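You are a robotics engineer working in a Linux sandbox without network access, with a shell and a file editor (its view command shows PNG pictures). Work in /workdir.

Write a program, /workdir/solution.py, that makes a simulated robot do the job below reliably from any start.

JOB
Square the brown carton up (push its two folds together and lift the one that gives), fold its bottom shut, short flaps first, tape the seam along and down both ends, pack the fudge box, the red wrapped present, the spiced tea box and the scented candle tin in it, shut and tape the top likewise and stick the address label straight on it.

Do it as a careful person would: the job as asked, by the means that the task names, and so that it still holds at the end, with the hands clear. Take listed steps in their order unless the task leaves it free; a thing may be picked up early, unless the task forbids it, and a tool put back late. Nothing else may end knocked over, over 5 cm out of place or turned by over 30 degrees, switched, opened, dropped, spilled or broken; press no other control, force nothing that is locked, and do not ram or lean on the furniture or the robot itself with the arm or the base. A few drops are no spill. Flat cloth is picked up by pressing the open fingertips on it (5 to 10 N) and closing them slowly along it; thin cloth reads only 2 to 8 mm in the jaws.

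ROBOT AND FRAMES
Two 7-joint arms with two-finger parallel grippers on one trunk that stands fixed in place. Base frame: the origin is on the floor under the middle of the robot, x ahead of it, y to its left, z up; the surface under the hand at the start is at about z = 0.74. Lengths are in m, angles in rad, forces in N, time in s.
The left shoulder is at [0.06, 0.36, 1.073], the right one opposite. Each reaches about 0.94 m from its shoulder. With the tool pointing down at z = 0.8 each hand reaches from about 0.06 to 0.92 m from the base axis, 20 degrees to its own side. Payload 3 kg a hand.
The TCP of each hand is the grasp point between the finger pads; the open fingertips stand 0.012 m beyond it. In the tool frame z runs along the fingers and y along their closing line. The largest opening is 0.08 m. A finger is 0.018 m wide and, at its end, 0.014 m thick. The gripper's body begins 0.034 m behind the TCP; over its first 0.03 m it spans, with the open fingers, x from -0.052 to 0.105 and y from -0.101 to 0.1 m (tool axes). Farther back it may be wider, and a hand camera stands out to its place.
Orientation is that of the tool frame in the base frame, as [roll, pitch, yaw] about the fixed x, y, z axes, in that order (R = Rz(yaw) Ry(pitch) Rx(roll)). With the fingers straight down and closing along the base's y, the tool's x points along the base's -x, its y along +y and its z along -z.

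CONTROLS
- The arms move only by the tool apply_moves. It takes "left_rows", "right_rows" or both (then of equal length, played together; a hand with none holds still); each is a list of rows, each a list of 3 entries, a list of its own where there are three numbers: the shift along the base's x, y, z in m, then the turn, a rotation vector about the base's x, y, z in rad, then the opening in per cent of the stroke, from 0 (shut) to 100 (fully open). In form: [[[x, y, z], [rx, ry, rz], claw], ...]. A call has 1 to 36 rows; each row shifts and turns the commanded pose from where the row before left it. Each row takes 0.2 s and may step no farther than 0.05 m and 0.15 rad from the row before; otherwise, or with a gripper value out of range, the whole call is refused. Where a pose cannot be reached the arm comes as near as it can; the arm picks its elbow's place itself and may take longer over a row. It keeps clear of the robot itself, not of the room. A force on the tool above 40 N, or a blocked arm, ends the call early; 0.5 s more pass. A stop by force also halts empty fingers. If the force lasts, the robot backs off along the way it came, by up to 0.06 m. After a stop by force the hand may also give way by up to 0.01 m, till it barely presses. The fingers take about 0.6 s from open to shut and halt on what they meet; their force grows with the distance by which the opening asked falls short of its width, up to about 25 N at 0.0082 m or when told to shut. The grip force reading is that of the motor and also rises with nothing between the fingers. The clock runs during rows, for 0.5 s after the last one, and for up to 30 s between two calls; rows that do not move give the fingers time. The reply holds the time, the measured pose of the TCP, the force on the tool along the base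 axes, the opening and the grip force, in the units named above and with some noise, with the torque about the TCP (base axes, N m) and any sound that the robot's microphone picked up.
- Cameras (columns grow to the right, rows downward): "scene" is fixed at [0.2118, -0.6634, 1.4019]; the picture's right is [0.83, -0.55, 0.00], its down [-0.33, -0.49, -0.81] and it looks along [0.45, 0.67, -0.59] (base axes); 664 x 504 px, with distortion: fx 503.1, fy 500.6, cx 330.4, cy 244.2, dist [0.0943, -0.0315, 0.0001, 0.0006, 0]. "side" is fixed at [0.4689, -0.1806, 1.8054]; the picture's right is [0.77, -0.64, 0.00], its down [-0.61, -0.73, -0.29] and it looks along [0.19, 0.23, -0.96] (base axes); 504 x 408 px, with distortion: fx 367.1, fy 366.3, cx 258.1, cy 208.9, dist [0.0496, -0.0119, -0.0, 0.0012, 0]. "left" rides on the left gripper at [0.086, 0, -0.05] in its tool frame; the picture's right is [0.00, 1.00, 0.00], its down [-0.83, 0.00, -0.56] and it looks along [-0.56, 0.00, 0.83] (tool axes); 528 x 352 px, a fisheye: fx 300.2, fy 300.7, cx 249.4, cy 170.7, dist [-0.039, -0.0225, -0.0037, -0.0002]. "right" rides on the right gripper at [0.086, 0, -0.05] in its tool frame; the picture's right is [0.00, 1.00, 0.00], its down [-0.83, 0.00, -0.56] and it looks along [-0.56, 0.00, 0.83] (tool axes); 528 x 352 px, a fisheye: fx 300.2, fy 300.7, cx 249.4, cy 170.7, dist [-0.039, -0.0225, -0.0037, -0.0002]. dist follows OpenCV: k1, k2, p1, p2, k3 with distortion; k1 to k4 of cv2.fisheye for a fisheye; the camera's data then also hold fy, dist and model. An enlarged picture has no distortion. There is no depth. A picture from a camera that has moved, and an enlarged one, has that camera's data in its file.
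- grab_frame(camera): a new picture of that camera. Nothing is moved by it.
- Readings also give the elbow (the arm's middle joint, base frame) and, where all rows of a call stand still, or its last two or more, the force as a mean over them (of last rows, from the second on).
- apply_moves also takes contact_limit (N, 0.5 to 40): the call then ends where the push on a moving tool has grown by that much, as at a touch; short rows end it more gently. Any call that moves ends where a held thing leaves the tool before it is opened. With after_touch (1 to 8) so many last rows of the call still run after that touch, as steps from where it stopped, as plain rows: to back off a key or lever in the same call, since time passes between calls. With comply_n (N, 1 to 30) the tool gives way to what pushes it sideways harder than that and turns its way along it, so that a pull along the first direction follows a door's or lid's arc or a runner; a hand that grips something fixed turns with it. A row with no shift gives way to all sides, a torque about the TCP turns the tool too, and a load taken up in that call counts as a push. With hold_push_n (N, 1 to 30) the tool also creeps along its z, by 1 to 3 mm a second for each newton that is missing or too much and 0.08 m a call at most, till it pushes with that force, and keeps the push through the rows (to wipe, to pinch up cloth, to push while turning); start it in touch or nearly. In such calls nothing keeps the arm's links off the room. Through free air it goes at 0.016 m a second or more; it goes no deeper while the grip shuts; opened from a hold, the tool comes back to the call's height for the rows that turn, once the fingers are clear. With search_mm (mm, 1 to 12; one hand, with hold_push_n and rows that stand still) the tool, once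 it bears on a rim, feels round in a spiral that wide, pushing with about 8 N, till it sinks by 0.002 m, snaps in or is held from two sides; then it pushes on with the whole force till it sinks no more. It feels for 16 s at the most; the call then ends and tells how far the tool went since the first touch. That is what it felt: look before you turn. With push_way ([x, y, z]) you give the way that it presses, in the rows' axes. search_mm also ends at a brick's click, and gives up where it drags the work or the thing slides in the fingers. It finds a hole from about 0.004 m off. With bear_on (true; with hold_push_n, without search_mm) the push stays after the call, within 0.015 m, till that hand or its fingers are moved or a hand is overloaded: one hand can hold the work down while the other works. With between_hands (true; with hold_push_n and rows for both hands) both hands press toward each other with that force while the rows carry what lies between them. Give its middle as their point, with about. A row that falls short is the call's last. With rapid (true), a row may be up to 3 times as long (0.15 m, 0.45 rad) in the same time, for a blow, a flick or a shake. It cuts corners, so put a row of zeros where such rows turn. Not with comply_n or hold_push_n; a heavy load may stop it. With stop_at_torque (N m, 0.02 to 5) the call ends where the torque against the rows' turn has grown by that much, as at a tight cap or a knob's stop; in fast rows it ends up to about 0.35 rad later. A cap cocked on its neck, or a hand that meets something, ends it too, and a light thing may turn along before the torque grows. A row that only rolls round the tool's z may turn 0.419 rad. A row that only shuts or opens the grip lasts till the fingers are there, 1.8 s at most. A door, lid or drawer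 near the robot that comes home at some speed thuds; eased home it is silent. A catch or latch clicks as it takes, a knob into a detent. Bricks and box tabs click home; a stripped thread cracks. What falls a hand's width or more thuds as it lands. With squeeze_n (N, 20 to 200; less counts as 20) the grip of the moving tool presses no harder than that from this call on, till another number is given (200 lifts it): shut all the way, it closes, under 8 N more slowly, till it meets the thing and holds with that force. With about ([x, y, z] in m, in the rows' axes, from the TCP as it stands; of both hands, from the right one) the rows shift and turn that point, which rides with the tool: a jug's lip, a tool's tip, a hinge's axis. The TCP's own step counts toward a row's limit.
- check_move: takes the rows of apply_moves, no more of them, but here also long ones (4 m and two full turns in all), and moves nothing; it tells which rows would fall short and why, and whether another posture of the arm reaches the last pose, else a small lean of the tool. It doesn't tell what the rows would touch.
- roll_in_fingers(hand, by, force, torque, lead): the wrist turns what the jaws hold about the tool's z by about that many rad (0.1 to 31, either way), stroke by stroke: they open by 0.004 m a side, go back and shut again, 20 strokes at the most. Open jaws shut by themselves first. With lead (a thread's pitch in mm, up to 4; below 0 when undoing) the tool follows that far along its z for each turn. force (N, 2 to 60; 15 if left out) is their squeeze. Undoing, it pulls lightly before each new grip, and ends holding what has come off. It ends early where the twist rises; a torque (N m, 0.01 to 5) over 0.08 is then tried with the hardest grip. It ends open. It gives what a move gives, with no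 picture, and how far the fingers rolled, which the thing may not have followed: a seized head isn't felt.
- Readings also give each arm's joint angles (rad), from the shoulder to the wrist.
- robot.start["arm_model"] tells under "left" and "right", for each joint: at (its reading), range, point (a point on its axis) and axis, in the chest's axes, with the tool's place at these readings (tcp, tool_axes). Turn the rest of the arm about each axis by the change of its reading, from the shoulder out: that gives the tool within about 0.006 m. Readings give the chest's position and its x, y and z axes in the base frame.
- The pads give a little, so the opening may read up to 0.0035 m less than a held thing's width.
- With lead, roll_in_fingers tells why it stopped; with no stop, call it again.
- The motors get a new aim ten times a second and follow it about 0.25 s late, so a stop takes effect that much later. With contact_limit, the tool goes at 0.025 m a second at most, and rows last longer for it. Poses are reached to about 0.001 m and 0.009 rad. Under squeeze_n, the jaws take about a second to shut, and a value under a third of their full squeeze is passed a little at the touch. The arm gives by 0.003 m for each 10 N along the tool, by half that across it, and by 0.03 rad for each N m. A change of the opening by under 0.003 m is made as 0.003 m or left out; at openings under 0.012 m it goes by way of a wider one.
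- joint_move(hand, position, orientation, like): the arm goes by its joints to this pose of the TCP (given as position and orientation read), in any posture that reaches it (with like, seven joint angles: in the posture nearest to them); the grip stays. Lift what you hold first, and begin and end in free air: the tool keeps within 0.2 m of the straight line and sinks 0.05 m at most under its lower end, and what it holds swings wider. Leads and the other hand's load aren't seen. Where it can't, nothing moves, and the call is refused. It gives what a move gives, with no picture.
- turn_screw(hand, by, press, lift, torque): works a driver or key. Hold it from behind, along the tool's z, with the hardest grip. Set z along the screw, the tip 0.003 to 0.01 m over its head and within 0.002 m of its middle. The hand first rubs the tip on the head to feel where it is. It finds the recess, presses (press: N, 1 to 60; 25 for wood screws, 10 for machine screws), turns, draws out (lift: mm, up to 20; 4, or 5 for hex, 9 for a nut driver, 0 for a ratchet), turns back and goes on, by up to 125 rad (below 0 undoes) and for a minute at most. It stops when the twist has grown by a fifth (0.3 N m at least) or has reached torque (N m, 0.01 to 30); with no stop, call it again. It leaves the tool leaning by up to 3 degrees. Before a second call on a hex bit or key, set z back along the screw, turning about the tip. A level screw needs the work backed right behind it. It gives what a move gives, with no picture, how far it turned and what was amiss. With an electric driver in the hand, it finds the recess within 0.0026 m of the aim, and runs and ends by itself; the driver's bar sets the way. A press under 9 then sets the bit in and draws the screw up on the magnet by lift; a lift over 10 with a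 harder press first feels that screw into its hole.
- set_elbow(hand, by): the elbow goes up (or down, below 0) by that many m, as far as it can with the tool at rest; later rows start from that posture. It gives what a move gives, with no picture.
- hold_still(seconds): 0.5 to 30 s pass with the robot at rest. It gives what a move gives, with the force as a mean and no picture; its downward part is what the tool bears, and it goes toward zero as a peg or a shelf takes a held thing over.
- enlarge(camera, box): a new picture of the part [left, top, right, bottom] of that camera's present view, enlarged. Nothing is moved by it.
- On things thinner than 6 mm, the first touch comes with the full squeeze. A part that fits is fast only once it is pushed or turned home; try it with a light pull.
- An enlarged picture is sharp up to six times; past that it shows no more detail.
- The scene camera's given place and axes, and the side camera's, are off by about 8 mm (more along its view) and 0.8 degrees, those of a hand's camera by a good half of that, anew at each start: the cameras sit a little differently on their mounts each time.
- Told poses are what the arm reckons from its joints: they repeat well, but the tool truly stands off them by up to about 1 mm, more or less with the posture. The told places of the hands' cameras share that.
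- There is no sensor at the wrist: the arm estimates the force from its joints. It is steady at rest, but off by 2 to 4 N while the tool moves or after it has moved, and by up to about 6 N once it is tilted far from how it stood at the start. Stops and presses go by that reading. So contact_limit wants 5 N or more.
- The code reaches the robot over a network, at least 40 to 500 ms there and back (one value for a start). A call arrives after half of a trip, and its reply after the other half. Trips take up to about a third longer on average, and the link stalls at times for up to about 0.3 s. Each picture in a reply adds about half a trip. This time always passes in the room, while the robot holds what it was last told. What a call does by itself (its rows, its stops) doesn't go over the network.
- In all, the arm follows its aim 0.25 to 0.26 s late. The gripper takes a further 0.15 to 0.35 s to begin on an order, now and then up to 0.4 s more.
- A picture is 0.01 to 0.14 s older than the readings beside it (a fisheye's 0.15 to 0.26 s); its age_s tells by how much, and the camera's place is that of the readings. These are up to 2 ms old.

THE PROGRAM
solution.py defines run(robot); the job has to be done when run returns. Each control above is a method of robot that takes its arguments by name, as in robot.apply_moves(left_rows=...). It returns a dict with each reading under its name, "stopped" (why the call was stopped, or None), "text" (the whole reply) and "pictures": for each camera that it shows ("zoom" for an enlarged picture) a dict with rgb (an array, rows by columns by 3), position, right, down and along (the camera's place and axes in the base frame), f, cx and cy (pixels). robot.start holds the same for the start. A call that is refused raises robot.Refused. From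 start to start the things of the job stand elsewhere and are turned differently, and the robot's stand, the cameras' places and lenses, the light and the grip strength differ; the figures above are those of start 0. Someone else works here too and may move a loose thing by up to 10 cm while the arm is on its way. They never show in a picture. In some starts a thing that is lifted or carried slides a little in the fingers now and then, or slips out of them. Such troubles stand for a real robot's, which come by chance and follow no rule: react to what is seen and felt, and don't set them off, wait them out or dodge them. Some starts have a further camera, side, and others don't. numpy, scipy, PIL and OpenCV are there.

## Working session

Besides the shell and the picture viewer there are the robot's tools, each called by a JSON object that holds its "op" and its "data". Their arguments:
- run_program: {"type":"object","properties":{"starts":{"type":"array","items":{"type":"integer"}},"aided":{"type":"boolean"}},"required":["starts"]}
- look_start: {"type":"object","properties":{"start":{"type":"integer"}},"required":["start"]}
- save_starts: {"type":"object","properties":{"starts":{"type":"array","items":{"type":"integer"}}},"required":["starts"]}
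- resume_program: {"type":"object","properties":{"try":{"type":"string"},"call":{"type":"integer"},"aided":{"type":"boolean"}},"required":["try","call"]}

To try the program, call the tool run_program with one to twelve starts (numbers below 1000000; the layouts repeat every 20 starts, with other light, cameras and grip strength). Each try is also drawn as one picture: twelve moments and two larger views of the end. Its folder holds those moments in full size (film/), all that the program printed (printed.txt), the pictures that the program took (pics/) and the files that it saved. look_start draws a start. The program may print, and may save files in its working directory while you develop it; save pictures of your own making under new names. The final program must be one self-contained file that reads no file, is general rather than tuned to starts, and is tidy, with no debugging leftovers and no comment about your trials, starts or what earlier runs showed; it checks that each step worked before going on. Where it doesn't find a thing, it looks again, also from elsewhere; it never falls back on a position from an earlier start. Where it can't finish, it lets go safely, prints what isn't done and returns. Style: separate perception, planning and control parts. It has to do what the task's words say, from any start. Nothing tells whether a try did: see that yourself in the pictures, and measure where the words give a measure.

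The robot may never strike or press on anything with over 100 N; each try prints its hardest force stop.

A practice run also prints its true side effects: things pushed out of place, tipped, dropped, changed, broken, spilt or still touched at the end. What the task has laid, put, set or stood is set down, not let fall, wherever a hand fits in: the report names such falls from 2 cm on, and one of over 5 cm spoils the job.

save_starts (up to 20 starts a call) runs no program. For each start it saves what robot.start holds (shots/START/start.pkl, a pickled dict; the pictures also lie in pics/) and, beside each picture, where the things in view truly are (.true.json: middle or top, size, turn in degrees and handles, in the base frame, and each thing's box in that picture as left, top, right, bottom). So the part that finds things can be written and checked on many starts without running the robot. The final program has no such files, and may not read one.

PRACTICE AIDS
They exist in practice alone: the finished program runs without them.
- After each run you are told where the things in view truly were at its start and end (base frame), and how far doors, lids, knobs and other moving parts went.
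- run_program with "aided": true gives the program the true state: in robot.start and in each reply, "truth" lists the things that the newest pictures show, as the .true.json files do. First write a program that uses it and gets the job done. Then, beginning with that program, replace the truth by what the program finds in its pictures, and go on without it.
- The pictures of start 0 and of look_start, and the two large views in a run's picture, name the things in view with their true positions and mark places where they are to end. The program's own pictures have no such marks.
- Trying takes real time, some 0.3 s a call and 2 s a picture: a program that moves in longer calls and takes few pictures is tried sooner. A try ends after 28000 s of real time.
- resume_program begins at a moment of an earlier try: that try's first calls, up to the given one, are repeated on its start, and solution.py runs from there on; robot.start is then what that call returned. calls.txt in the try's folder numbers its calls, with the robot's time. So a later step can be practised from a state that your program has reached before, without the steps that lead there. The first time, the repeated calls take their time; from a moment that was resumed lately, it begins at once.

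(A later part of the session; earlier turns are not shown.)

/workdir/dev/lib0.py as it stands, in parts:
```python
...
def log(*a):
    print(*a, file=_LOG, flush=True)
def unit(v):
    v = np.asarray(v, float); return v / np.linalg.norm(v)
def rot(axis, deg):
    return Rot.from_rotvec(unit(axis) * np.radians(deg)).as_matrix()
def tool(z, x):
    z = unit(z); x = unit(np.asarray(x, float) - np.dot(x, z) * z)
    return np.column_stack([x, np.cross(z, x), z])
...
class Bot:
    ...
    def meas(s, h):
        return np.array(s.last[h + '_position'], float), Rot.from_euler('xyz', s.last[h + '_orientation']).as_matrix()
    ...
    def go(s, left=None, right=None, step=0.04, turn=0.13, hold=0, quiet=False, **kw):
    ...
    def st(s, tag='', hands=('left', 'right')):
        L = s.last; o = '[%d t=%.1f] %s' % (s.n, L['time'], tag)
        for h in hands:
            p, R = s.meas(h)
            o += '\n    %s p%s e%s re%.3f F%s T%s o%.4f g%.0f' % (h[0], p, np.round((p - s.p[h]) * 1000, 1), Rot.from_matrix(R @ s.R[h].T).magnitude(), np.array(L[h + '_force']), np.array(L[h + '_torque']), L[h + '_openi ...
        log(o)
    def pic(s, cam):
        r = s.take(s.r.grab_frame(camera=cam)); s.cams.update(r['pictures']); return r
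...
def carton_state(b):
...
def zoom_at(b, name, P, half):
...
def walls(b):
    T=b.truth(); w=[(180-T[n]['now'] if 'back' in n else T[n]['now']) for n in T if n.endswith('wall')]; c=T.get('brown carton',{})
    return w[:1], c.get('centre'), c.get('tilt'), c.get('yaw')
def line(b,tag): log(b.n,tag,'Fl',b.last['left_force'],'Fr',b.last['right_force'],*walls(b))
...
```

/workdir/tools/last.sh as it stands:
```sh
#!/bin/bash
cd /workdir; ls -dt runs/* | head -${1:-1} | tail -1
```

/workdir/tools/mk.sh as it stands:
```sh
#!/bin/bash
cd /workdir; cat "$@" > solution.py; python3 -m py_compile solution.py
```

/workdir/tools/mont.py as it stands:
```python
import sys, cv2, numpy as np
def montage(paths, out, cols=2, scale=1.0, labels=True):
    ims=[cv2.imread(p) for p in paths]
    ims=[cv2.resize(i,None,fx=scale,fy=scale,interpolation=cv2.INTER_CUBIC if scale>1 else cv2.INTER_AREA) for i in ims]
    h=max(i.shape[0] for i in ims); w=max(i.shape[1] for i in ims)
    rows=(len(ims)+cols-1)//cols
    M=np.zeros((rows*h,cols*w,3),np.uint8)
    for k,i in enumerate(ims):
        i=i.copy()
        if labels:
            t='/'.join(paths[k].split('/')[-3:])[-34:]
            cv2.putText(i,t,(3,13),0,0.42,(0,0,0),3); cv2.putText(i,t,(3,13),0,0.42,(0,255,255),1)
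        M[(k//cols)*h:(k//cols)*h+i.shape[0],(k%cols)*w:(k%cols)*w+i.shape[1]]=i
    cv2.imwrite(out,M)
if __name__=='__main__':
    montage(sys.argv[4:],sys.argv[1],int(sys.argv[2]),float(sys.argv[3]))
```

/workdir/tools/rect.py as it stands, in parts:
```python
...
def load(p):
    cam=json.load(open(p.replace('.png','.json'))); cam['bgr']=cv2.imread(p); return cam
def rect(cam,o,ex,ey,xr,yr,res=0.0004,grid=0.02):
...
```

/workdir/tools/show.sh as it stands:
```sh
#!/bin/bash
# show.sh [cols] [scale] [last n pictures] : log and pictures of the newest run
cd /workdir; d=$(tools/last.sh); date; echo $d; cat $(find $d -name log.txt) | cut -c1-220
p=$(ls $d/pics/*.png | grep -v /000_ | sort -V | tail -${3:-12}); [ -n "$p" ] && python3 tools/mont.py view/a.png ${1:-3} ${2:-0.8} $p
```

{"op": "run_program", "data": {"starts": [9], "aided": true}}

```text
start 9: the program ran to its end; ended at 9 s after 4 calls; force stops 0; side effects: none; picture: runs/032_start9/film.png
truly, at the start (base frame, m): brown carton middle [0.624, -0.055, 0.742], turned -90.0 degrees; fudge box middle [0.627, 0.199, 0.761], turned -2.0 degrees; brown carton inside top [0.579, -0.055, 0.818], turned -90.0 degrees; red wrapped present middle [0.529, 0.293, 0.763], turned 0.0 degrees; spiced tea box middle [0.629, 0.291, 0.765], turned 3.0 degrees; scented candle tin middle [0.529, 0.199, 0.764], turned -90.0 degrees; address label middle [0.753, 0.21, 0.815], turned -90.0 degrees; brown carton back wall middle [0.624, -0.205, 0.751], turned to 178.0 degrees (shut 90.0, open 0.0); brown carton back top flap middle [0.713, -0.205, 0.751], turned to 0.0 degrees (shut 90.0, open 0.0); brown carton right wall middle [0.624, -0.24, 0.744], turned to 2.0 degrees (shut 90.0, open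 0.0); brown carton right top flap middle [0.709, -0.24, 0.744], turned to -0.0 degrees (shut 90.0, open 0.0); plywood mat middle [0.579, 0.245, 0.743], turned -90.0 degrees; brown carton back bottom flap middle [0.535, -0.205, 0.751], turned to 0.0 degrees (shut 90.0, open 0.0); brown carton right bottom flap middle [0.539, -0.24, 0.744], turned to -0.0 degrees (shut 90.0, open 0.0); brown carton front top flap middle [0.713, -0.055, 0.742], turned to 0.0 degrees (shut 90.0, open 0.0); brown carton left wall middle [0.624, -0.02, 0.748], turned to 2.0 degrees (shut 90.0, open 0.0)
truly, at the end (base frame, m): brown carton middle [0.624, -0.055, 0.742], turned -90.0 degrees; fudge box middle [0.627, 0.199, 0.761], turned -2.0 degrees; brown carton inside top [0.579, -0.055, 0.818], turned -90.0 degrees; red wrapped present middle [0.529, 0.293, 0.763], turned 0.0 degrees; spiced tea box middle [0.629, 0.291, 0.765], turned 3.0 degrees; scented candle tin middle [0.529, 0.199, 0.764], turned -90.0 degrees; address label middle [0.753, 0.21, 0.815], turned -90.0 degrees; brown carton back bottom flap middle [0.535, -0.205, 0.751], turned to 0.0 degrees (shut 90.0, open 0.0); brown carton front bottom flap middle [0.535, -0.055, 0.742], turned to 0.0 degrees (shut 90.0, open 0.0); brown carton left bottom flap middle [0.539, -0.02, 0.748], turned to 0.0 degrees (shut 90.0, open 0.0); brown carton right bottom flap middle [0.539, -0.24, 0.744], turned to -0.0 degrees (shut 90.0, open 0.0); brown carton back wall middle [0.624, -0.205, 0.751], turned to 178.0 degrees (shut 90.0, open 0.0); brown carton left wall middle [0.624, -0.02, 0.748], turned to 2.0 degrees (shut 90.0, open 0.0); brown carton right wall middle [0.624, -0.24, 0.744], turned to 2.0 degrees (shut 90.0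, open 0.0); brown carton back top flap middle [0.713, -0.205, 0.751], turned to 0.0 degrees (shut 90.0, open 0.0); brown carton front top flap middle [0.713, -0.055, 0.742], turned to 0.0 degrees (shut 90.0, open 0.0)
truly, parts that move: brown carton back wall turns from 90 (shut) to 0 (open) degrees: 178 at the start, 178 to 178 on the way, 178 at the end; brown carton back top flap turns from 90 (shut) to 0 (open) degrees: 0 at the start, 0 to 0 on the way, 0 at the end; brown carton right wall turns from 90 (shut) to 0 (open) degrees: 2 at the start, 2 to 2 on the way, 2 at the end; brown carton right top flap turns from 90 (shut) to 0 (open) degrees: -0 at the start, -0 to -0 on the way, -0 at the end; brown carton back bottom flap turns from 90 (shut) to 0 (open) degrees: 0 at the start, 0 to 0 on the way, 0 at the end; brown carton right bottom flap turns from 90 (shut) to 0 (open) degrees: -0 at the start, -0 to -0 on the way, -0 at the end; brown carton front top flap turns from 90 (shut) to 0 (open) degrees: 0 at the start, 0 to 0 on the way, 0 at the end; brown carton left wall turns from 90 (shut) to 0 (open) degrees: 2 at the start, 2 to 2 on the way, 2 at the end
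```

```bash
cd /workdir; d=$(tools/last.sh); cat $d/log.txt | grep -E 'NOTE|STOP'; python3 - $d <<'EOF'
import sys
d=sys.argv[1]
exec(open('tools/rect.py').read())
ims=[]
for tag,ax in (('side',0),('front',1)):
    cam,(p,R)=pickle.load(open(d+'/'+tag+'.pkl','rb')); cam['bgr']=cam['rgb'][...,::-1].copy()
    ims.append(rect(cam,p,R[:,ax],-R[:,2],(-0.16,0.16),(-0.03,0.27),0.0004))
cv2.imwrite('view/a.png',np.hstack(ims))
EOF
```

```text
(no output)
```

View /workdir/view/a.png

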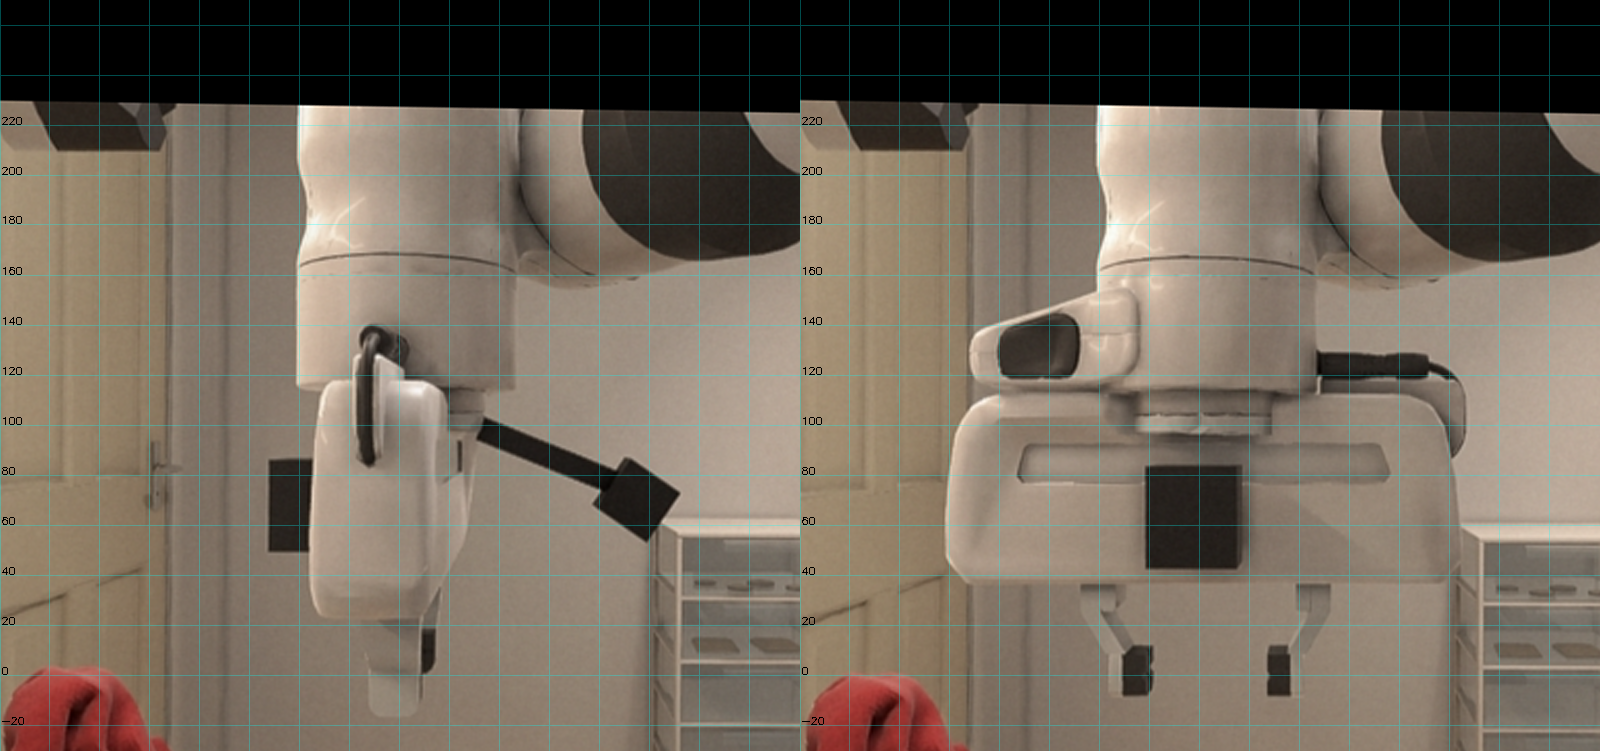

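```bash
cd /workdir; cat > dev/e26.py <<'EOF'
def run(robot):
    b = Bot(robot); b.g=dict(left=80,right=80)
    m,u=np.array([0.6045,-0.1065,0.9165]),unit([0.8988,-0.4384,0]); v=np.cross(Z,u)
    def pose(s,z,pit,roll,g):
        n=s*v; c=np.array([m[0],m[1],z])+n*(0.0785+g)
        R=rot(np.cross(n,Z),pit)@rot(v,-roll)@tool(-n,Z)
        return c+n*(0.004+0.005*np.sin(np.radians(pit)))-0.008*R[:,2],R,80
    def both(L,**k): b.go(left=[pose(1,*a) for a in L],right=[pose(-1,*a) for a in L],**k); line(b,L[-1]); 
    b.pic('scene'); b.st()
    for z,p in ((0.848,22),(0.858,22),(0.878,17),(0.898,11),(0.918,6),(0.94,0)):
        both([(z,p,0,-0.004)],step=0.02)
    b.st()
    both([(0.94,0,a,-0.004) for a in (60,120,180)])
    for p in (8,16,24,33): both([(0.94,p,180,-0.004)])
    b.st(); b.pic('left')
EOF
tools/mk.sh dev/lib0.py dev/e26.py; sed -n '184,190p' runs/031_start9/calls.txt
```

```text
184 388.1 s apply_moves
185 390.7 s apply_moves
186 392.9 s apply_moves
187 395.1 s apply_moves
188 401.7 s apply_moves
189 402.2 s grab_frame
190 405.0 s apply_moves
```

{"op": "resume_program", "data": {"try": "031_start9", "call": 186, "aided": true}}

```text
start 9: the program ran to its end; ended at 415 s after 13 calls; force stops 0; side effects: none; picture: runs/033_start9/film.png
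truly, at the start (base frame, m): brown carton middle [0.624, -0.055, 0.742], turned -90.0 degrees; fudge box middle [0.627, 0.199, 0.761], turned -2.0 degrees; brown carton inside top [0.579, -0.055, 0.818], turned -90.0 degrees; red wrapped present middle [0.529, 0.293, 0.763], turned 0.0 degrees; spiced tea box middle [0.629, 0.291, 0.765], turned 3.0 degrees; scented candle tin middle [0.529, 0.199, 0.764], turned -90.0 degrees; address label middle [0.753, 0.21, 0.815], turned -90.0 degrees; brown carton back wall middle [0.624, -0.205, 0.751], turned to 178.0 degrees (shut 90.0, open 0.0); brown carton back top flap middle [0.713, -0.205, 0.751], turned to 0.0 degrees (shut 90.0, open 0.0); brown carton right wall middle [0.624, -0.24, 0.744], turned to 2.0 degrees (shut 90.0, open 0.0); brown carton right top flap middle [0.709, -0.24, 0.744], turned to -0.0 degrees (shut 90.0, open 0.0); plywood mat middle [0.579, 0.245, 0.743], turned -90.0 degrees; brown carton back bottom flap middle [0.535, -0.205, 0.751], turned to 0.0 degrees (shut 90.0, open 0.0); brown carton right bottom flap middle [0.539, -0.24, 0.744], turned to -0.0 degrees (shut 90.0, open 0.0); brown carton front top flap middle [0.713, -0.055, 0.742], turned to 0.0 degrees (shut 90.0, open 0.0); brown carton left wall middle [0.624, -0.02, 0.748], turned to 2.0 degrees (shut 90.0, open 0.0)
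truly, at the end (base frame, m): brown carton middle [0.658, -0.049, 0.792], turned -34.0 degrees; fudge box middle [0.627, 0.2, 0.761], turned -2.0 degrees; red wrapped present middle [0.529, 0.293, 0.763], turned 0.0 degrees; spiced tea box middle [0.629, 0.291, 0.765], turned 3.0 degrees; scented candle tin middle [0.529, 0.199, 0.764], turned -90.0 degrees; address label middle [0.763, 0.221, 0.815], turned -97.0 degrees; brown carton back top flap middle [0.577, -0.178, 0.881], turned to 0.9 degrees (shut 90.0, open 0.0); brown carton front top flap middle [0.658, -0.049, 0.881], turned to 0.7 degrees (shut 90.0, open 0.0); brown carton left top flap middle [0.525, -0.051, 0.877], turned to -0.1 degrees (shut 90.0, open 0.0); brown carton back wall middle [0.577, -0.179, 0.792], turned to 92.5 degrees (shut 90.0, open 0.0); brown carton right top flap middle [0.71, -0.177, 0.877], turned to 0.4 degrees (shut 90.0, open 0.0); brown carton left wall middle [0.525, -0.051, 0.792], turned to 87.5 degrees (shut 90.0, open 0.0); brown carton front bottom flap middle [0.637, -0.08, 0.742], turned to 90.2 degrees (shut 90.0, open 0.0); brown carton back bottom flap middle [0.598, -0.147, 0.742], turned to 90.2 degrees (shut 90.0, open 0.0); brown carton right wall middle [0.71, -0.177, 0.792], turned to 87.5 degrees (shut 90.0, open 0.0); brown carton left bottom flap middle [0.558, -0.071, 0.746], turned to 89.9 degrees (shut 90.0, open 0.0)
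truly, parts that move: brown carton back wall turns from 90 (shut) to 0 (open) degrees: 178 at the start, 92.5 to 178 on the way, 92.5 at the end; brown carton back top flap turns from 90 (shut) to 0 (open) degrees: 0 at the start, 0 to 0.9 on the way, 0.9 at the end; brown carton right wall turns from 90 (shut) to 0 (open) degrees: 2 at the start, 2 to 87.5 on the way, 87.5 at the end; brown carton right top flap turns from 90 (shut) to 0 (open) degrees: -0 at the start, -0 to 0.4 on the way, 0.4 at the end; brown carton back bottom flap turns from 90 (shut) to 0 (open) degrees: 0 at the start, 0 to 90.3 on the way, 90.2 at the end; brown carton right bottom flap turns from 90 (shut) to 0 (open) degrees: -0 at the start, -0 to 90 on the way, 89.9 at the end; brown carton front top flap turns from 90 (shut) to 0 (open) degrees: 0 at the start, 0 to 1.7 on the way, 0.7 at the end; brown carton left wall turns from 90 (shut) to 0 (open) degrees: 2 at the start, 2 to 87.5 on the way, 87.5 at the end
```

```bash
cd /workdir; tools/show.sh 2 0.9 2
```

```text
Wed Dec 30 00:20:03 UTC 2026
runs/033_start9
[1 t=392.9] 
    l p[ 0.645  -0.0229  0.839 ] e[0. 0. 0.] re0.000 F[ 4.1 10.   1.3] T[ 0.14 -0.08 -0.25] o0.0640 g0
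    r p[ 0.5647 -0.1911  0.8393] e[0. 0. 0.] re0.000 F[-9.4 -8.3  2.5] T[-0.12  0.1  -0.44] o0.0640 g0
2 (0.848, 22, 0, -0.004) Fl [9.7, 19.2, 1.4] Fr [-11.8, -15.7, 2.3] [87.4] [0.642, -0.038, 0.866] 90 154.0
3 (0.858, 22, 0, -0.004) Fl [9.6, 17.6, 1.4] Fr [-11.0, -18.0, 1.1] [87.4] [0.642, -0.038, 0.866] 90 154.0
4 (0.878, 17, 0, -0.004) Fl [8.7, 17.5, 0.2] Fr [-11.3, -17.9, 1.6] [87.4] [0.642, -0.037, 0.867] 90 154.0
5 (0.898, 11, 0, -0.004) Fl [7.0, 16.8, 0.1] Fr [-9.7, -15.7, 1.8] [87.4] [0.641, -0.038, 0.886] 90 154.0
6 (0.918, 6, 0, -0.004) Fl [9.1, 18.1, 2.4] Fr [-11.0, -17.6, 2.7] [87.4] [0.641, -0.038, 0.906] 90 154.0
7 (0.94, 0, 0, -0.004) Fl [7.4, 17.0, 0.7] Fr [-11.2, -18.6, 0.0] [87.4] [0.641, -0.038, 0.929] 90 154.0
[7 t=401.6] 
    l p[ 0.6457 -0.024   0.9394] e[ 3.3  4.8 -0.6] re0.000 F[ 7.4 17.   0.7] T[ 0.23  0.12 -0.48] o0.0640 g0
    r p[ 0.5655 -0.1868  0.9398] e[-1.1 -2.6 -0.2] re0.002 F[-11.2 -18.6   0. ] T[-0.01  0.23 -0.24] o0.0640 g0
8 (0.94, 0, 180, -0.004) Fl [6.7, 17.1, 1.3] Fr [-8.2, -19.2, 2.9] [87.4] [0.637, -0.036, 0.948] 90 -26.0
9 (0.94, 8, 180, -0.004) Fl [8.5, 18.6, 2.3] Fr [-11.5, -19.7, 1.1] [87.4] [0.638, -0.036, 0.948] 90 -26.0
10 (0.94, 16, 180, -0.004) Fl [8.5, 19.1, 0.8] Fr [-8.1, -18.5, 2.3] [87.4] [0.638, -0.036, 0.947] 90 -26.0
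  NOTE 11 ['heard: thud']
11 (0.94, 24, 180, -0.004) Fl [2.0, 1.1, -1.5] Fr [-2.8, -0.8, 2.6] [87.5] [0.658, -0.049, 0.792] 90 -34.0
12 (0.94, 33, 180, -0.004) Fl [-0.4, 1.7, -0.9] Fr [-2.7, 0.9, 1.7] [87.5] [0.658, -0.049, 0.792] 90 -34.0
[12 t=414.1] 
    l p[ 0.6401 -0.0328  0.9444] e[-2.9 -5.3  0. ] re0.002 F[-0.4  1.7 -0.9] T[-0.08 -0.05 -0.05] o0.0640 g0
    r p[ 0.5674 -0.18    0.9457] e[1.4 5.5 1.3] re0.003 F[-2.7  0.9  1.7] T[-0.07  0.12 -0.3 ] o0.0640 g0
```

```bash
cd /workdir; cat > dev/e27.py <<'EOF'
def run(robot):
    b = Bot(robot); b.pic('side')
    b.go(right=([0.624,-0.25,0.80],tool(-Z,-Y),100),left=([0.624,-0.02,0.82],tool(-Z,Y),80))
    b.go(right=([0.624,-0.25,0.765],)); b.go(right=(None,),hold=12,hold_push_n=30,bear_on=True); b.st()
    for lean in (0,15,25,35,-25):
        l=np.radians(lean); w=np.cos(l)*Z+np.sin(l)*Y; R=tool(-w,Y)
        p=np.array([0.624,-0.0,0.7495+0.004+0.005*abs(np.sin(l))])+0.008*w
        b.go(left=(p+[0,0,0.02],R)); b.go(left=(p+[0,0,0.002],),hold=3); f0=np.array(b.last['left_force'])
        b.go(left=(p-[0,0,0.003],),step=0.003,hold=3); log(lean,'press',b.last['left_force']-f0)
        for d in ([0,0.008,0],[0,-0.008,0],[0.008,0,0]):
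            b.go(left=(p-[0,0,0.003]+d,),step=0.004,hold=3); log('   ',d,b.last['left_force']-f0,b.meas('left')[0]-b.p['left'],walls(b)[1])
        b.go(left=(p+[0,0,0.02],))
EOF
tools/mk.sh dev/lib0.py dev/e27.py
```

```text
(no output)
```

{"op": "run_program", "data": {"starts": [9], "aided": true}}

```text
start 9: the program ran to its end; ended at 78 s after 39 calls; force stops 1, the hardest at 47 N; side effects: parcel back is still touched; parcel back top is still touched; picture: runs/034_start9/film.png
truly, at the start (base frame, m): brown carton middle [0.624, -0.055, 0.742], turned -90.0 degrees; fudge box middle [0.627, 0.199, 0.761], turned -2.0 degrees; brown carton inside top [0.579, -0.055, 0.818], turned -90.0 degrees; red wrapped present middle [0.529, 0.293, 0.763], turned 0.0 degrees; spiced tea box middle [0.629, 0.291, 0.765], turned 3.0 degrees; scented candle tin middle [0.529, 0.199, 0.764], turned -90.0 degrees; address label middle [0.753, 0.21, 0.815], turned -90.0 degrees; brown carton back wall middle [0.624, -0.205, 0.751], turned to 178.0 degrees (shut 90.0, open 0.0); brown carton back top flap middle [0.713, -0.205, 0.751], turned to 0.0 degrees (shut 90.0, open 0.0); brown carton right wall middle [0.624, -0.24, 0.744], turned to 2.0 degrees (shut 90.0, open 0.0); brown carton right top flap middle [0.709, -0.24, 0.744], turned to -0.0 degrees (shut 90.0, open 0.0); plywood mat middle [0.579, 0.245, 0.743], turned -90.0 degrees; brown carton back bottom flap middle [0.535, -0.205, 0.751], turned to 0.0 degrees (shut 90.0, open 0.0); brown carton right bottom flap middle [0.539, -0.24, 0.744], turned to -0.0 degrees (shut 90.0, open 0.0); brown carton front top flap middle [0.713, -0.055, 0.742], turned to 0.0 degrees (shut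 90.0, open 0.0); brown carton left wall middle [0.624, -0.02, 0.748], turned to 2.0 degrees (shut 90.0, open 0.0)
truly, at the end (base frame, m): brown carton middle [0.642, -0.056, 0.746], turned -95.0 degrees; fudge box middle [0.627, 0.199, 0.761], turned -2.0 degrees; brown carton inside top [0.598, -0.055, 0.822], turned -95.0 degrees; red wrapped present middle [0.529, 0.293, 0.763], turned 0.0 degrees; spiced tea box middle [0.629, 0.291, 0.765], turned 3.0 degrees; scented candle tin middle [0.529, 0.199, 0.764], turned -90.0 degrees; address label middle [0.753, 0.21, 0.815], turned -90.0 degrees; brown carton right wall middle [0.627, -0.24, 0.742], turned to 2.0 degrees (shut 90.0, open 0.0); brown carton left wall middle [0.645, -0.021, 0.753], turned to 2.0 degrees (shut 90.0, open 0.0); brown carton back wall middle [0.63, -0.205, 0.749], turned to 178.0 degrees (shut 90.0, open 0.0); brown carton left bottom flap middle [0.56, -0.014, 0.753], turned to 0.3 degrees (shut 90.0, open 0.0); brown carton right bottom flap middle [0.543, -0.233, 0.742], turned to 0.0 degrees (shut 90.0, open 0.0); brown carton right top flap middle [0.712, -0.247, 0.742], turned to 0.1 degrees (shut 90.0, open 0.0); brown carton front bottom flap middle [0.554, -0.049, 0.746], turned to 0.0 degrees (shut 90.0, open 0.0); brown carton back bottom flap middle [0.542, -0.198, 0.749], turned to 0.0 degrees (shut 90.0, open 0.0); brown carton back top flap middle [0.719, -0.213, 0.749], turned to 0.0 degrees (shut 90.0, open 0.0)
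truly, parts that move: brown carton back wall turns from 90 (shut) to 0 (open) degrees: 178 at the start, 178 to 178 on the way, 178 at the end; brown carton back top flap turns from 90 (shut) to 0 (open) degrees: 0 at the start, 0 to 0 on the way, 0 at the end; brown carton right wall turns from 90 (shut) to 0 (open) degrees: 2 at the start, 2 to 2 on the way, 2 at the end; brown carton right top flap turns from 90 (shut) to 0 (open) degrees: -0 at the start, -0 to 0.1 on the way, 0.1 at the end; brown carton back bottom flap turns from 90 (shut) to 0 (open) degrees: 0 at the start, 0 to 0 on the way, 0 at the end; brown carton right bottom flap turns from 90 (shut) to 0 (open) degrees: -0 at the start, -0 to -0 on the way, 0 at the end; brown carton front top flap turns from 90 (shut) to 0 (open) degrees: 0 at the start, 0 to 0 on the way, 0 at the end; brown carton left wall turns from 90 (shut) to 0 (open) degrees: 2 at the start, 2 to 2 on the way, 2 at the end
```

```bash
cd /workdir; tools/show.sh 2 0.9 2
```

```text
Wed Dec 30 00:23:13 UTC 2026
runs/034_start9
[4 t=8.9] 
    l p[ 0.623  -0.0197  0.8201] e[-1.   0.3  0.1] re0.005 F[ 1.4 -2.  -1.2] T[ 0.18 -0.01 -0.08] o0.0640 g0
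    r p[ 0.6246 -0.2512  0.7618] e[ 0.6 -1.2 -3.2] re0.007 F[-12.7  -6.3  31.6] T[0.51 0.02 0.09] o0.0800 g0
  STOP 6 stopped in row 3 (right hand): the force on the tool passed its limit at 47 N (the readings are from after the stop); the commanded pose is now the measured one
0 press [-0.5  0.8  5.6]
    [0, 0.008, 0] [ 0.3 -4.6  3.2] [-0.0002 -0.0023  0.0025] [0.624, -0.055, 0.742]
    [0, -0.008, 0] [0.6 7.9 7.8] [0.0016 0.0032 0.0027] [0.625, -0.056, 0.742]
    [0.008, 0, 0] [-2.  -3.8  4.5] [-0.0008 -0.0029  0.0028] [0.628, -0.055, 0.742]
15 press [-0.8  1.1  4. ]
    [0, 0.008, 0] [ 0.4 -4.4  4. ] [-0.0007 -0.0025  0.0029] [0.628, -0.055, 0.742]
    [0, -0.008, 0] [-0.4  6.1  5.4] [0.0003 0.0023 0.0034] [0.628, -0.056, 0.742]
    [0.008, 0, 0] [-2.4 -2.5  5.7] [-0.0015 -0.0022  0.0031] [0.631, -0.055, 0.742]
25 press [-2.3  2.5  5.1]
    [0, 0.008, 0] [-0.2 -4.5  4.1] [-0.0003 -0.0017  0.0034] [0.631, -0.055, 0.742]
    [0, -0.008, 0] [-0.9  5.8  6.8] [0.0014 0.0035 0.0034] [0.632, -0.056, 0.742]
    [0.008, 0, 0] [-2.4 -2.4  7.2] [-0.0012 -0.0022  0.0036] [0.635, -0.055, 0.742]
35 press [-0.2 -0.8  4.5]
    [0, 0.008, 0] [ 0.8 -4.8  2.2] [ 0.0001 -0.0023  0.0039] [0.635, -0.055, 0.742]
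    [0, -0.008, 0] [-2.   6.5  5. ] [0.0012 0.0027 0.0041] [0.636, -0.056, 0.742]
    [0.008, 0, 0] [-4.2 -2.9  3.6] [-0.0015 -0.002   0.0039] [0.638, -0.055, 0.742]
-25 press [-1.8  1.7  5.2]
    [0, 0.008, 0] [-0.3 -5.4  2.1] [-0.0001 -0.0032  0.0037] [0.639, -0.055, 0.742]
    [0, -0.008, 0] [-0.9  5.8  4.1] [0.0019 0.0026 0.004 ] [0.64, -0.057, 0.742]
    [0.008, 0, 0] [-3.6 -4.5  3.1] [-0.0005 -0.0027  0.0039] [0.642, -0.056, 0.742]
```

```bash
cd /workdir; cat > dev/e26.py <<'EOF'
def run(robot):
    b = Bot(robot); b.g=dict(left=80,right=80)
    b.pic('left'); b.pic('right'); b.st()
    zoom_at(b,'side',b.p['left'],0.12)
    for k in range(3):
        b.go(left=(b.p['left']+[0,0,0.004],),right=(b.p['right']+[0,0,0.004],),hold=3); b.st(); carton_state(b)
    b.go(left=(b.p['left']+[0.01,-0.005,0.0],),right=(b.p['right']+[0.01,-0.005,0.0],),hold=3); b.st(); carton_state(b)
EOF
tools/mk.sh dev/lib0.py dev/e26.py
```

```text
(no output)
```

{"op": "resume_program", "data": {"try": "031_start9", "call": 186, "aided": true}}

```text
start 9: the program ran to its end; ended at 404 s after 8 calls; force stops 0; side effects: parcel is still touched; parcel back is still touched; picture: runs/035_start9/film.png
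truly, at the start (base frame, m): brown carton middle [0.624, -0.055, 0.742], turned -90.0 degrees; fudge box middle [0.627, 0.199, 0.761], turned -2.0 degrees; brown carton inside top [0.579, -0.055, 0.818], turned -90.0 degrees; red wrapped present middle [0.529, 0.293, 0.763], turned 0.0 degrees; spiced tea box middle [0.629, 0.291, 0.765], turned 3.0 degrees; scented candle tin middle [0.529, 0.199, 0.764], turned -90.0 degrees; address label middle [0.753, 0.21, 0.815], turned -90.0 degrees; brown carton back wall middle [0.624, -0.205, 0.751], turned to 178.0 degrees (shut 90.0, open 0.0); brown carton back top flap middle [0.713, -0.205, 0.751], turned to 0.0 degrees (shut 90.0, open 0.0); brown carton right wall middle [0.624, -0.24, 0.744], turned to 2.0 degrees (shut 90.0, open 0.0); brown carton right top flap middle [0.709, -0.24, 0.744], turned to -0.0 degrees (shut 90.0, open 0.0); plywood mat middle [0.579, 0.245, 0.743], turned -90.0 degrees; brown carton back bottom flap middle [0.535, -0.205, 0.751], turned to 0.0 degrees (shut 90.0, open 0.0); brown carton right bottom flap middle [0.539, -0.24, 0.744], turned to -0.0 degrees (shut 90.0, open 0.0); brown carton front top flap middle [0.713, -0.055, 0.742], turned to 0.0 degrees (shut 90.0, open 0.0); brown carton left wall middle [0.624, -0.02, 0.748], turned to 2.0 degrees (shut 90.0, open 0.0)
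truly, at the end (base frame, m): brown carton middle [0.641, -0.039, 0.866], turned 154.0 degrees; fudge box middle [0.627, 0.2, 0.761], turned -2.0 degrees; brown carton inside top [0.608, -0.108, 0.911], turned 154.0 degrees; red wrapped present middle [0.529, 0.293, 0.763], turned 0.0 degrees; scented candle tin middle [0.529, 0.199, 0.764], turned -90.0 degrees; address label middle [0.763, 0.221, 0.815], turned -97.0 degrees; brown carton back wall middle [0.568, -0.174, 0.866], turned to 92.6 degrees (shut 90.0, open 0.0); brown carton front top flap middle [0.641, -0.04, 0.778], turned to 1.0 degrees (shut 90.0, open 0.0); brown carton back top flap middle [0.568, -0.174, 0.778], turned to 0.6 degrees (shut 90.0, open 0.0); brown carton back bottom flap middle [0.585, -0.14, 0.917], turned to 90.3 degrees (shut 90.0, open 0.0); brown carton front bottom flap middle [0.624, -0.073, 0.917], turned to 90.3 degrees (shut 90.0, open 0.0); brown carton left bottom flap middle [0.672, -0.137, 0.913], turned to 90.0 degrees (shut 90.0, open 0.0); brown carton left wall middle [0.705, -0.155, 0.866], turned to 87.5 degrees (shut 90.0, open 0.0); brown carton right bottom flap middle [0.538, -0.076, 0.913], turned to 90.0 degrees (shut 90.0, open 0.0); brown carton right wall middle [0.504, -0.058, 0.866], turned to 87.5 degrees (shut 90.0, open 0.0); brown carton right top flap middle [0.504, -0.058, 0.782], turned to 0.4 degrees (shut 90.0, open 0.0)
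truly, parts that move: brown carton back wall turns from 90 (shut) to 0 (open) degrees: 178 at the start, 92.5 to 178 on the way, 92.6 at the end; brown carton back top flap turns from 90 (shut) to 0 (open) degrees: 0 at the start, 0 to 0.6 on the way, 0.6 at the end; brown carton right wall turns from 90 (shut) to 0 (open) degrees: 2 at the start, 2 to 87.5 on the way, 87.5 at the end; brown carton right top flap turns from 90 (shut) to 0 (open) degrees: -0 at the start, -0 to 0.4 on the way, 0.4 at the end; brown carton back bottom flap turns from 90 (shut) to 0 (open) degrees: 0 at the start, 0 to 90.3 on the way, 90.3 at the end; brown carton right bottom flap turns from 90 (shut) to 0 (open) degrees: -0 at the start, -0 to 90 on the way, 90 at the end; brown carton front top flap turns from 90 (shut) to 0 (open) degrees: 0 at the start, 0 to 1.1 on the way, 1 at the end; brown carton left wall turns from 90 (shut) to 0 (open) degrees: 2 at the start, 2 to 87.5 on the way, 87.5 at the end
```

```bash
cd /workdir; tools/show.sh 2 1.2 4
```

```text
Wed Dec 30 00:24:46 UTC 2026
runs/035_start9
[2 t=392.9] 
    l p[ 0.645  -0.0229  0.839 ] e[0. 0. 0.] re0.000 F[ 4.1 10.   1.3] T[ 0.14 -0.08 -0.25] o0.0640 g0
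    r p[ 0.5647 -0.1911  0.8393] e[0. 0. 0.] re0.000 F[-9.4 -8.3  2.5] T[-0.12  0.1  -0.44] o0.0640 g0
[5 t=398.1] 
    l p[ 0.6449 -0.0225  0.843 ] e[-0.1  0.4  0. ] re0.003 F[4.6 9.6 0.7] T[ 0.09  0.05 -0.32] o0.0640 g0
    r p[ 0.5648 -0.1909  0.8435] e[0.1 0.2 0.2] re0.001 F[-8.2 -9.4  2.3] T[ 0.01 -0.03 -0.18] o0.0640 g0
    C[0.641, -0.039, 0.866] yaw154.0 tilt90 bW=92.6 bb=90.3 bt=0.6 fb=90.3 ft=1.1 lW=87.5 lb=90.0 rW=87.5 rb=90.0 rt=0.4
[6 t=399.9] 
    l p[ 0.6454 -0.023   0.847 ] e[ 0.4 -0.1  0. ] re0.001 F[ 5.4  8.8 -0.2] T[ 0.05  0.03 -0.46] o0.0640 g0
    r p[ 0.5649 -0.191   0.8483] e[0.2 0.1 1. ] re0.001 F[-9.2 -8.5  1.4] T[-0.03  0.04 -0.38] o0.0640 g0
    C[0.641, -0.039, 0.866] yaw154.0 tilt90 bW=92.6 bb=90.3 bt=0.6 fb=90.3 ft=1.0 lW=87.5 lb=90.0 rW=87.5 rb=90.0 rt=0.4
[7 t=401.6] 
    l p[ 0.645  -0.0227  0.8512] e[0.  0.2 0.2] re0.002 F[3.6 7.  0. ] T[ 0.2  -0.01 -0.31] o0.0640 g0
    r p[ 0.565  -0.1908  0.8516] e[0.3 0.3 0.3] re0.001 F[-8.1 -7.3  2.6] T[-0.12  0.18 -0.3 ] o0.0640 g0
    C[0.641, -0.039, 0.866] yaw154.0 tilt90 bW=92.6 bb=90.3 bt=0.6 fb=90.3 ft=1.0 lW=87.5 lb=90.0 rW=87.5 rb=90.0 rt=0.4
[8 t=403.5] 
    l p[ 0.6548 -0.0271  0.8508] e[-0.2  0.8 -0.2] re0.003 F[3.4 8.5 0.7] T[ 0.19 -0.08 -0.23] o0.0640 g0
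    r p[ 0.5748 -0.1956  0.8516] e[0.1 0.5 0.3] re0.001 F[-8.7 -7.5  2.7] T[-0.15  0.19 -0.35] o0.0640 g0
    C[0.641, -0.039, 0.866] yaw154.0 tilt90 bW=92.6 bb=90.3 bt=0.6 fb=90.3 ft=1.0 lW=87.5 lb=90.0 rW=87.5 rb=90.0 rt=0.4
```

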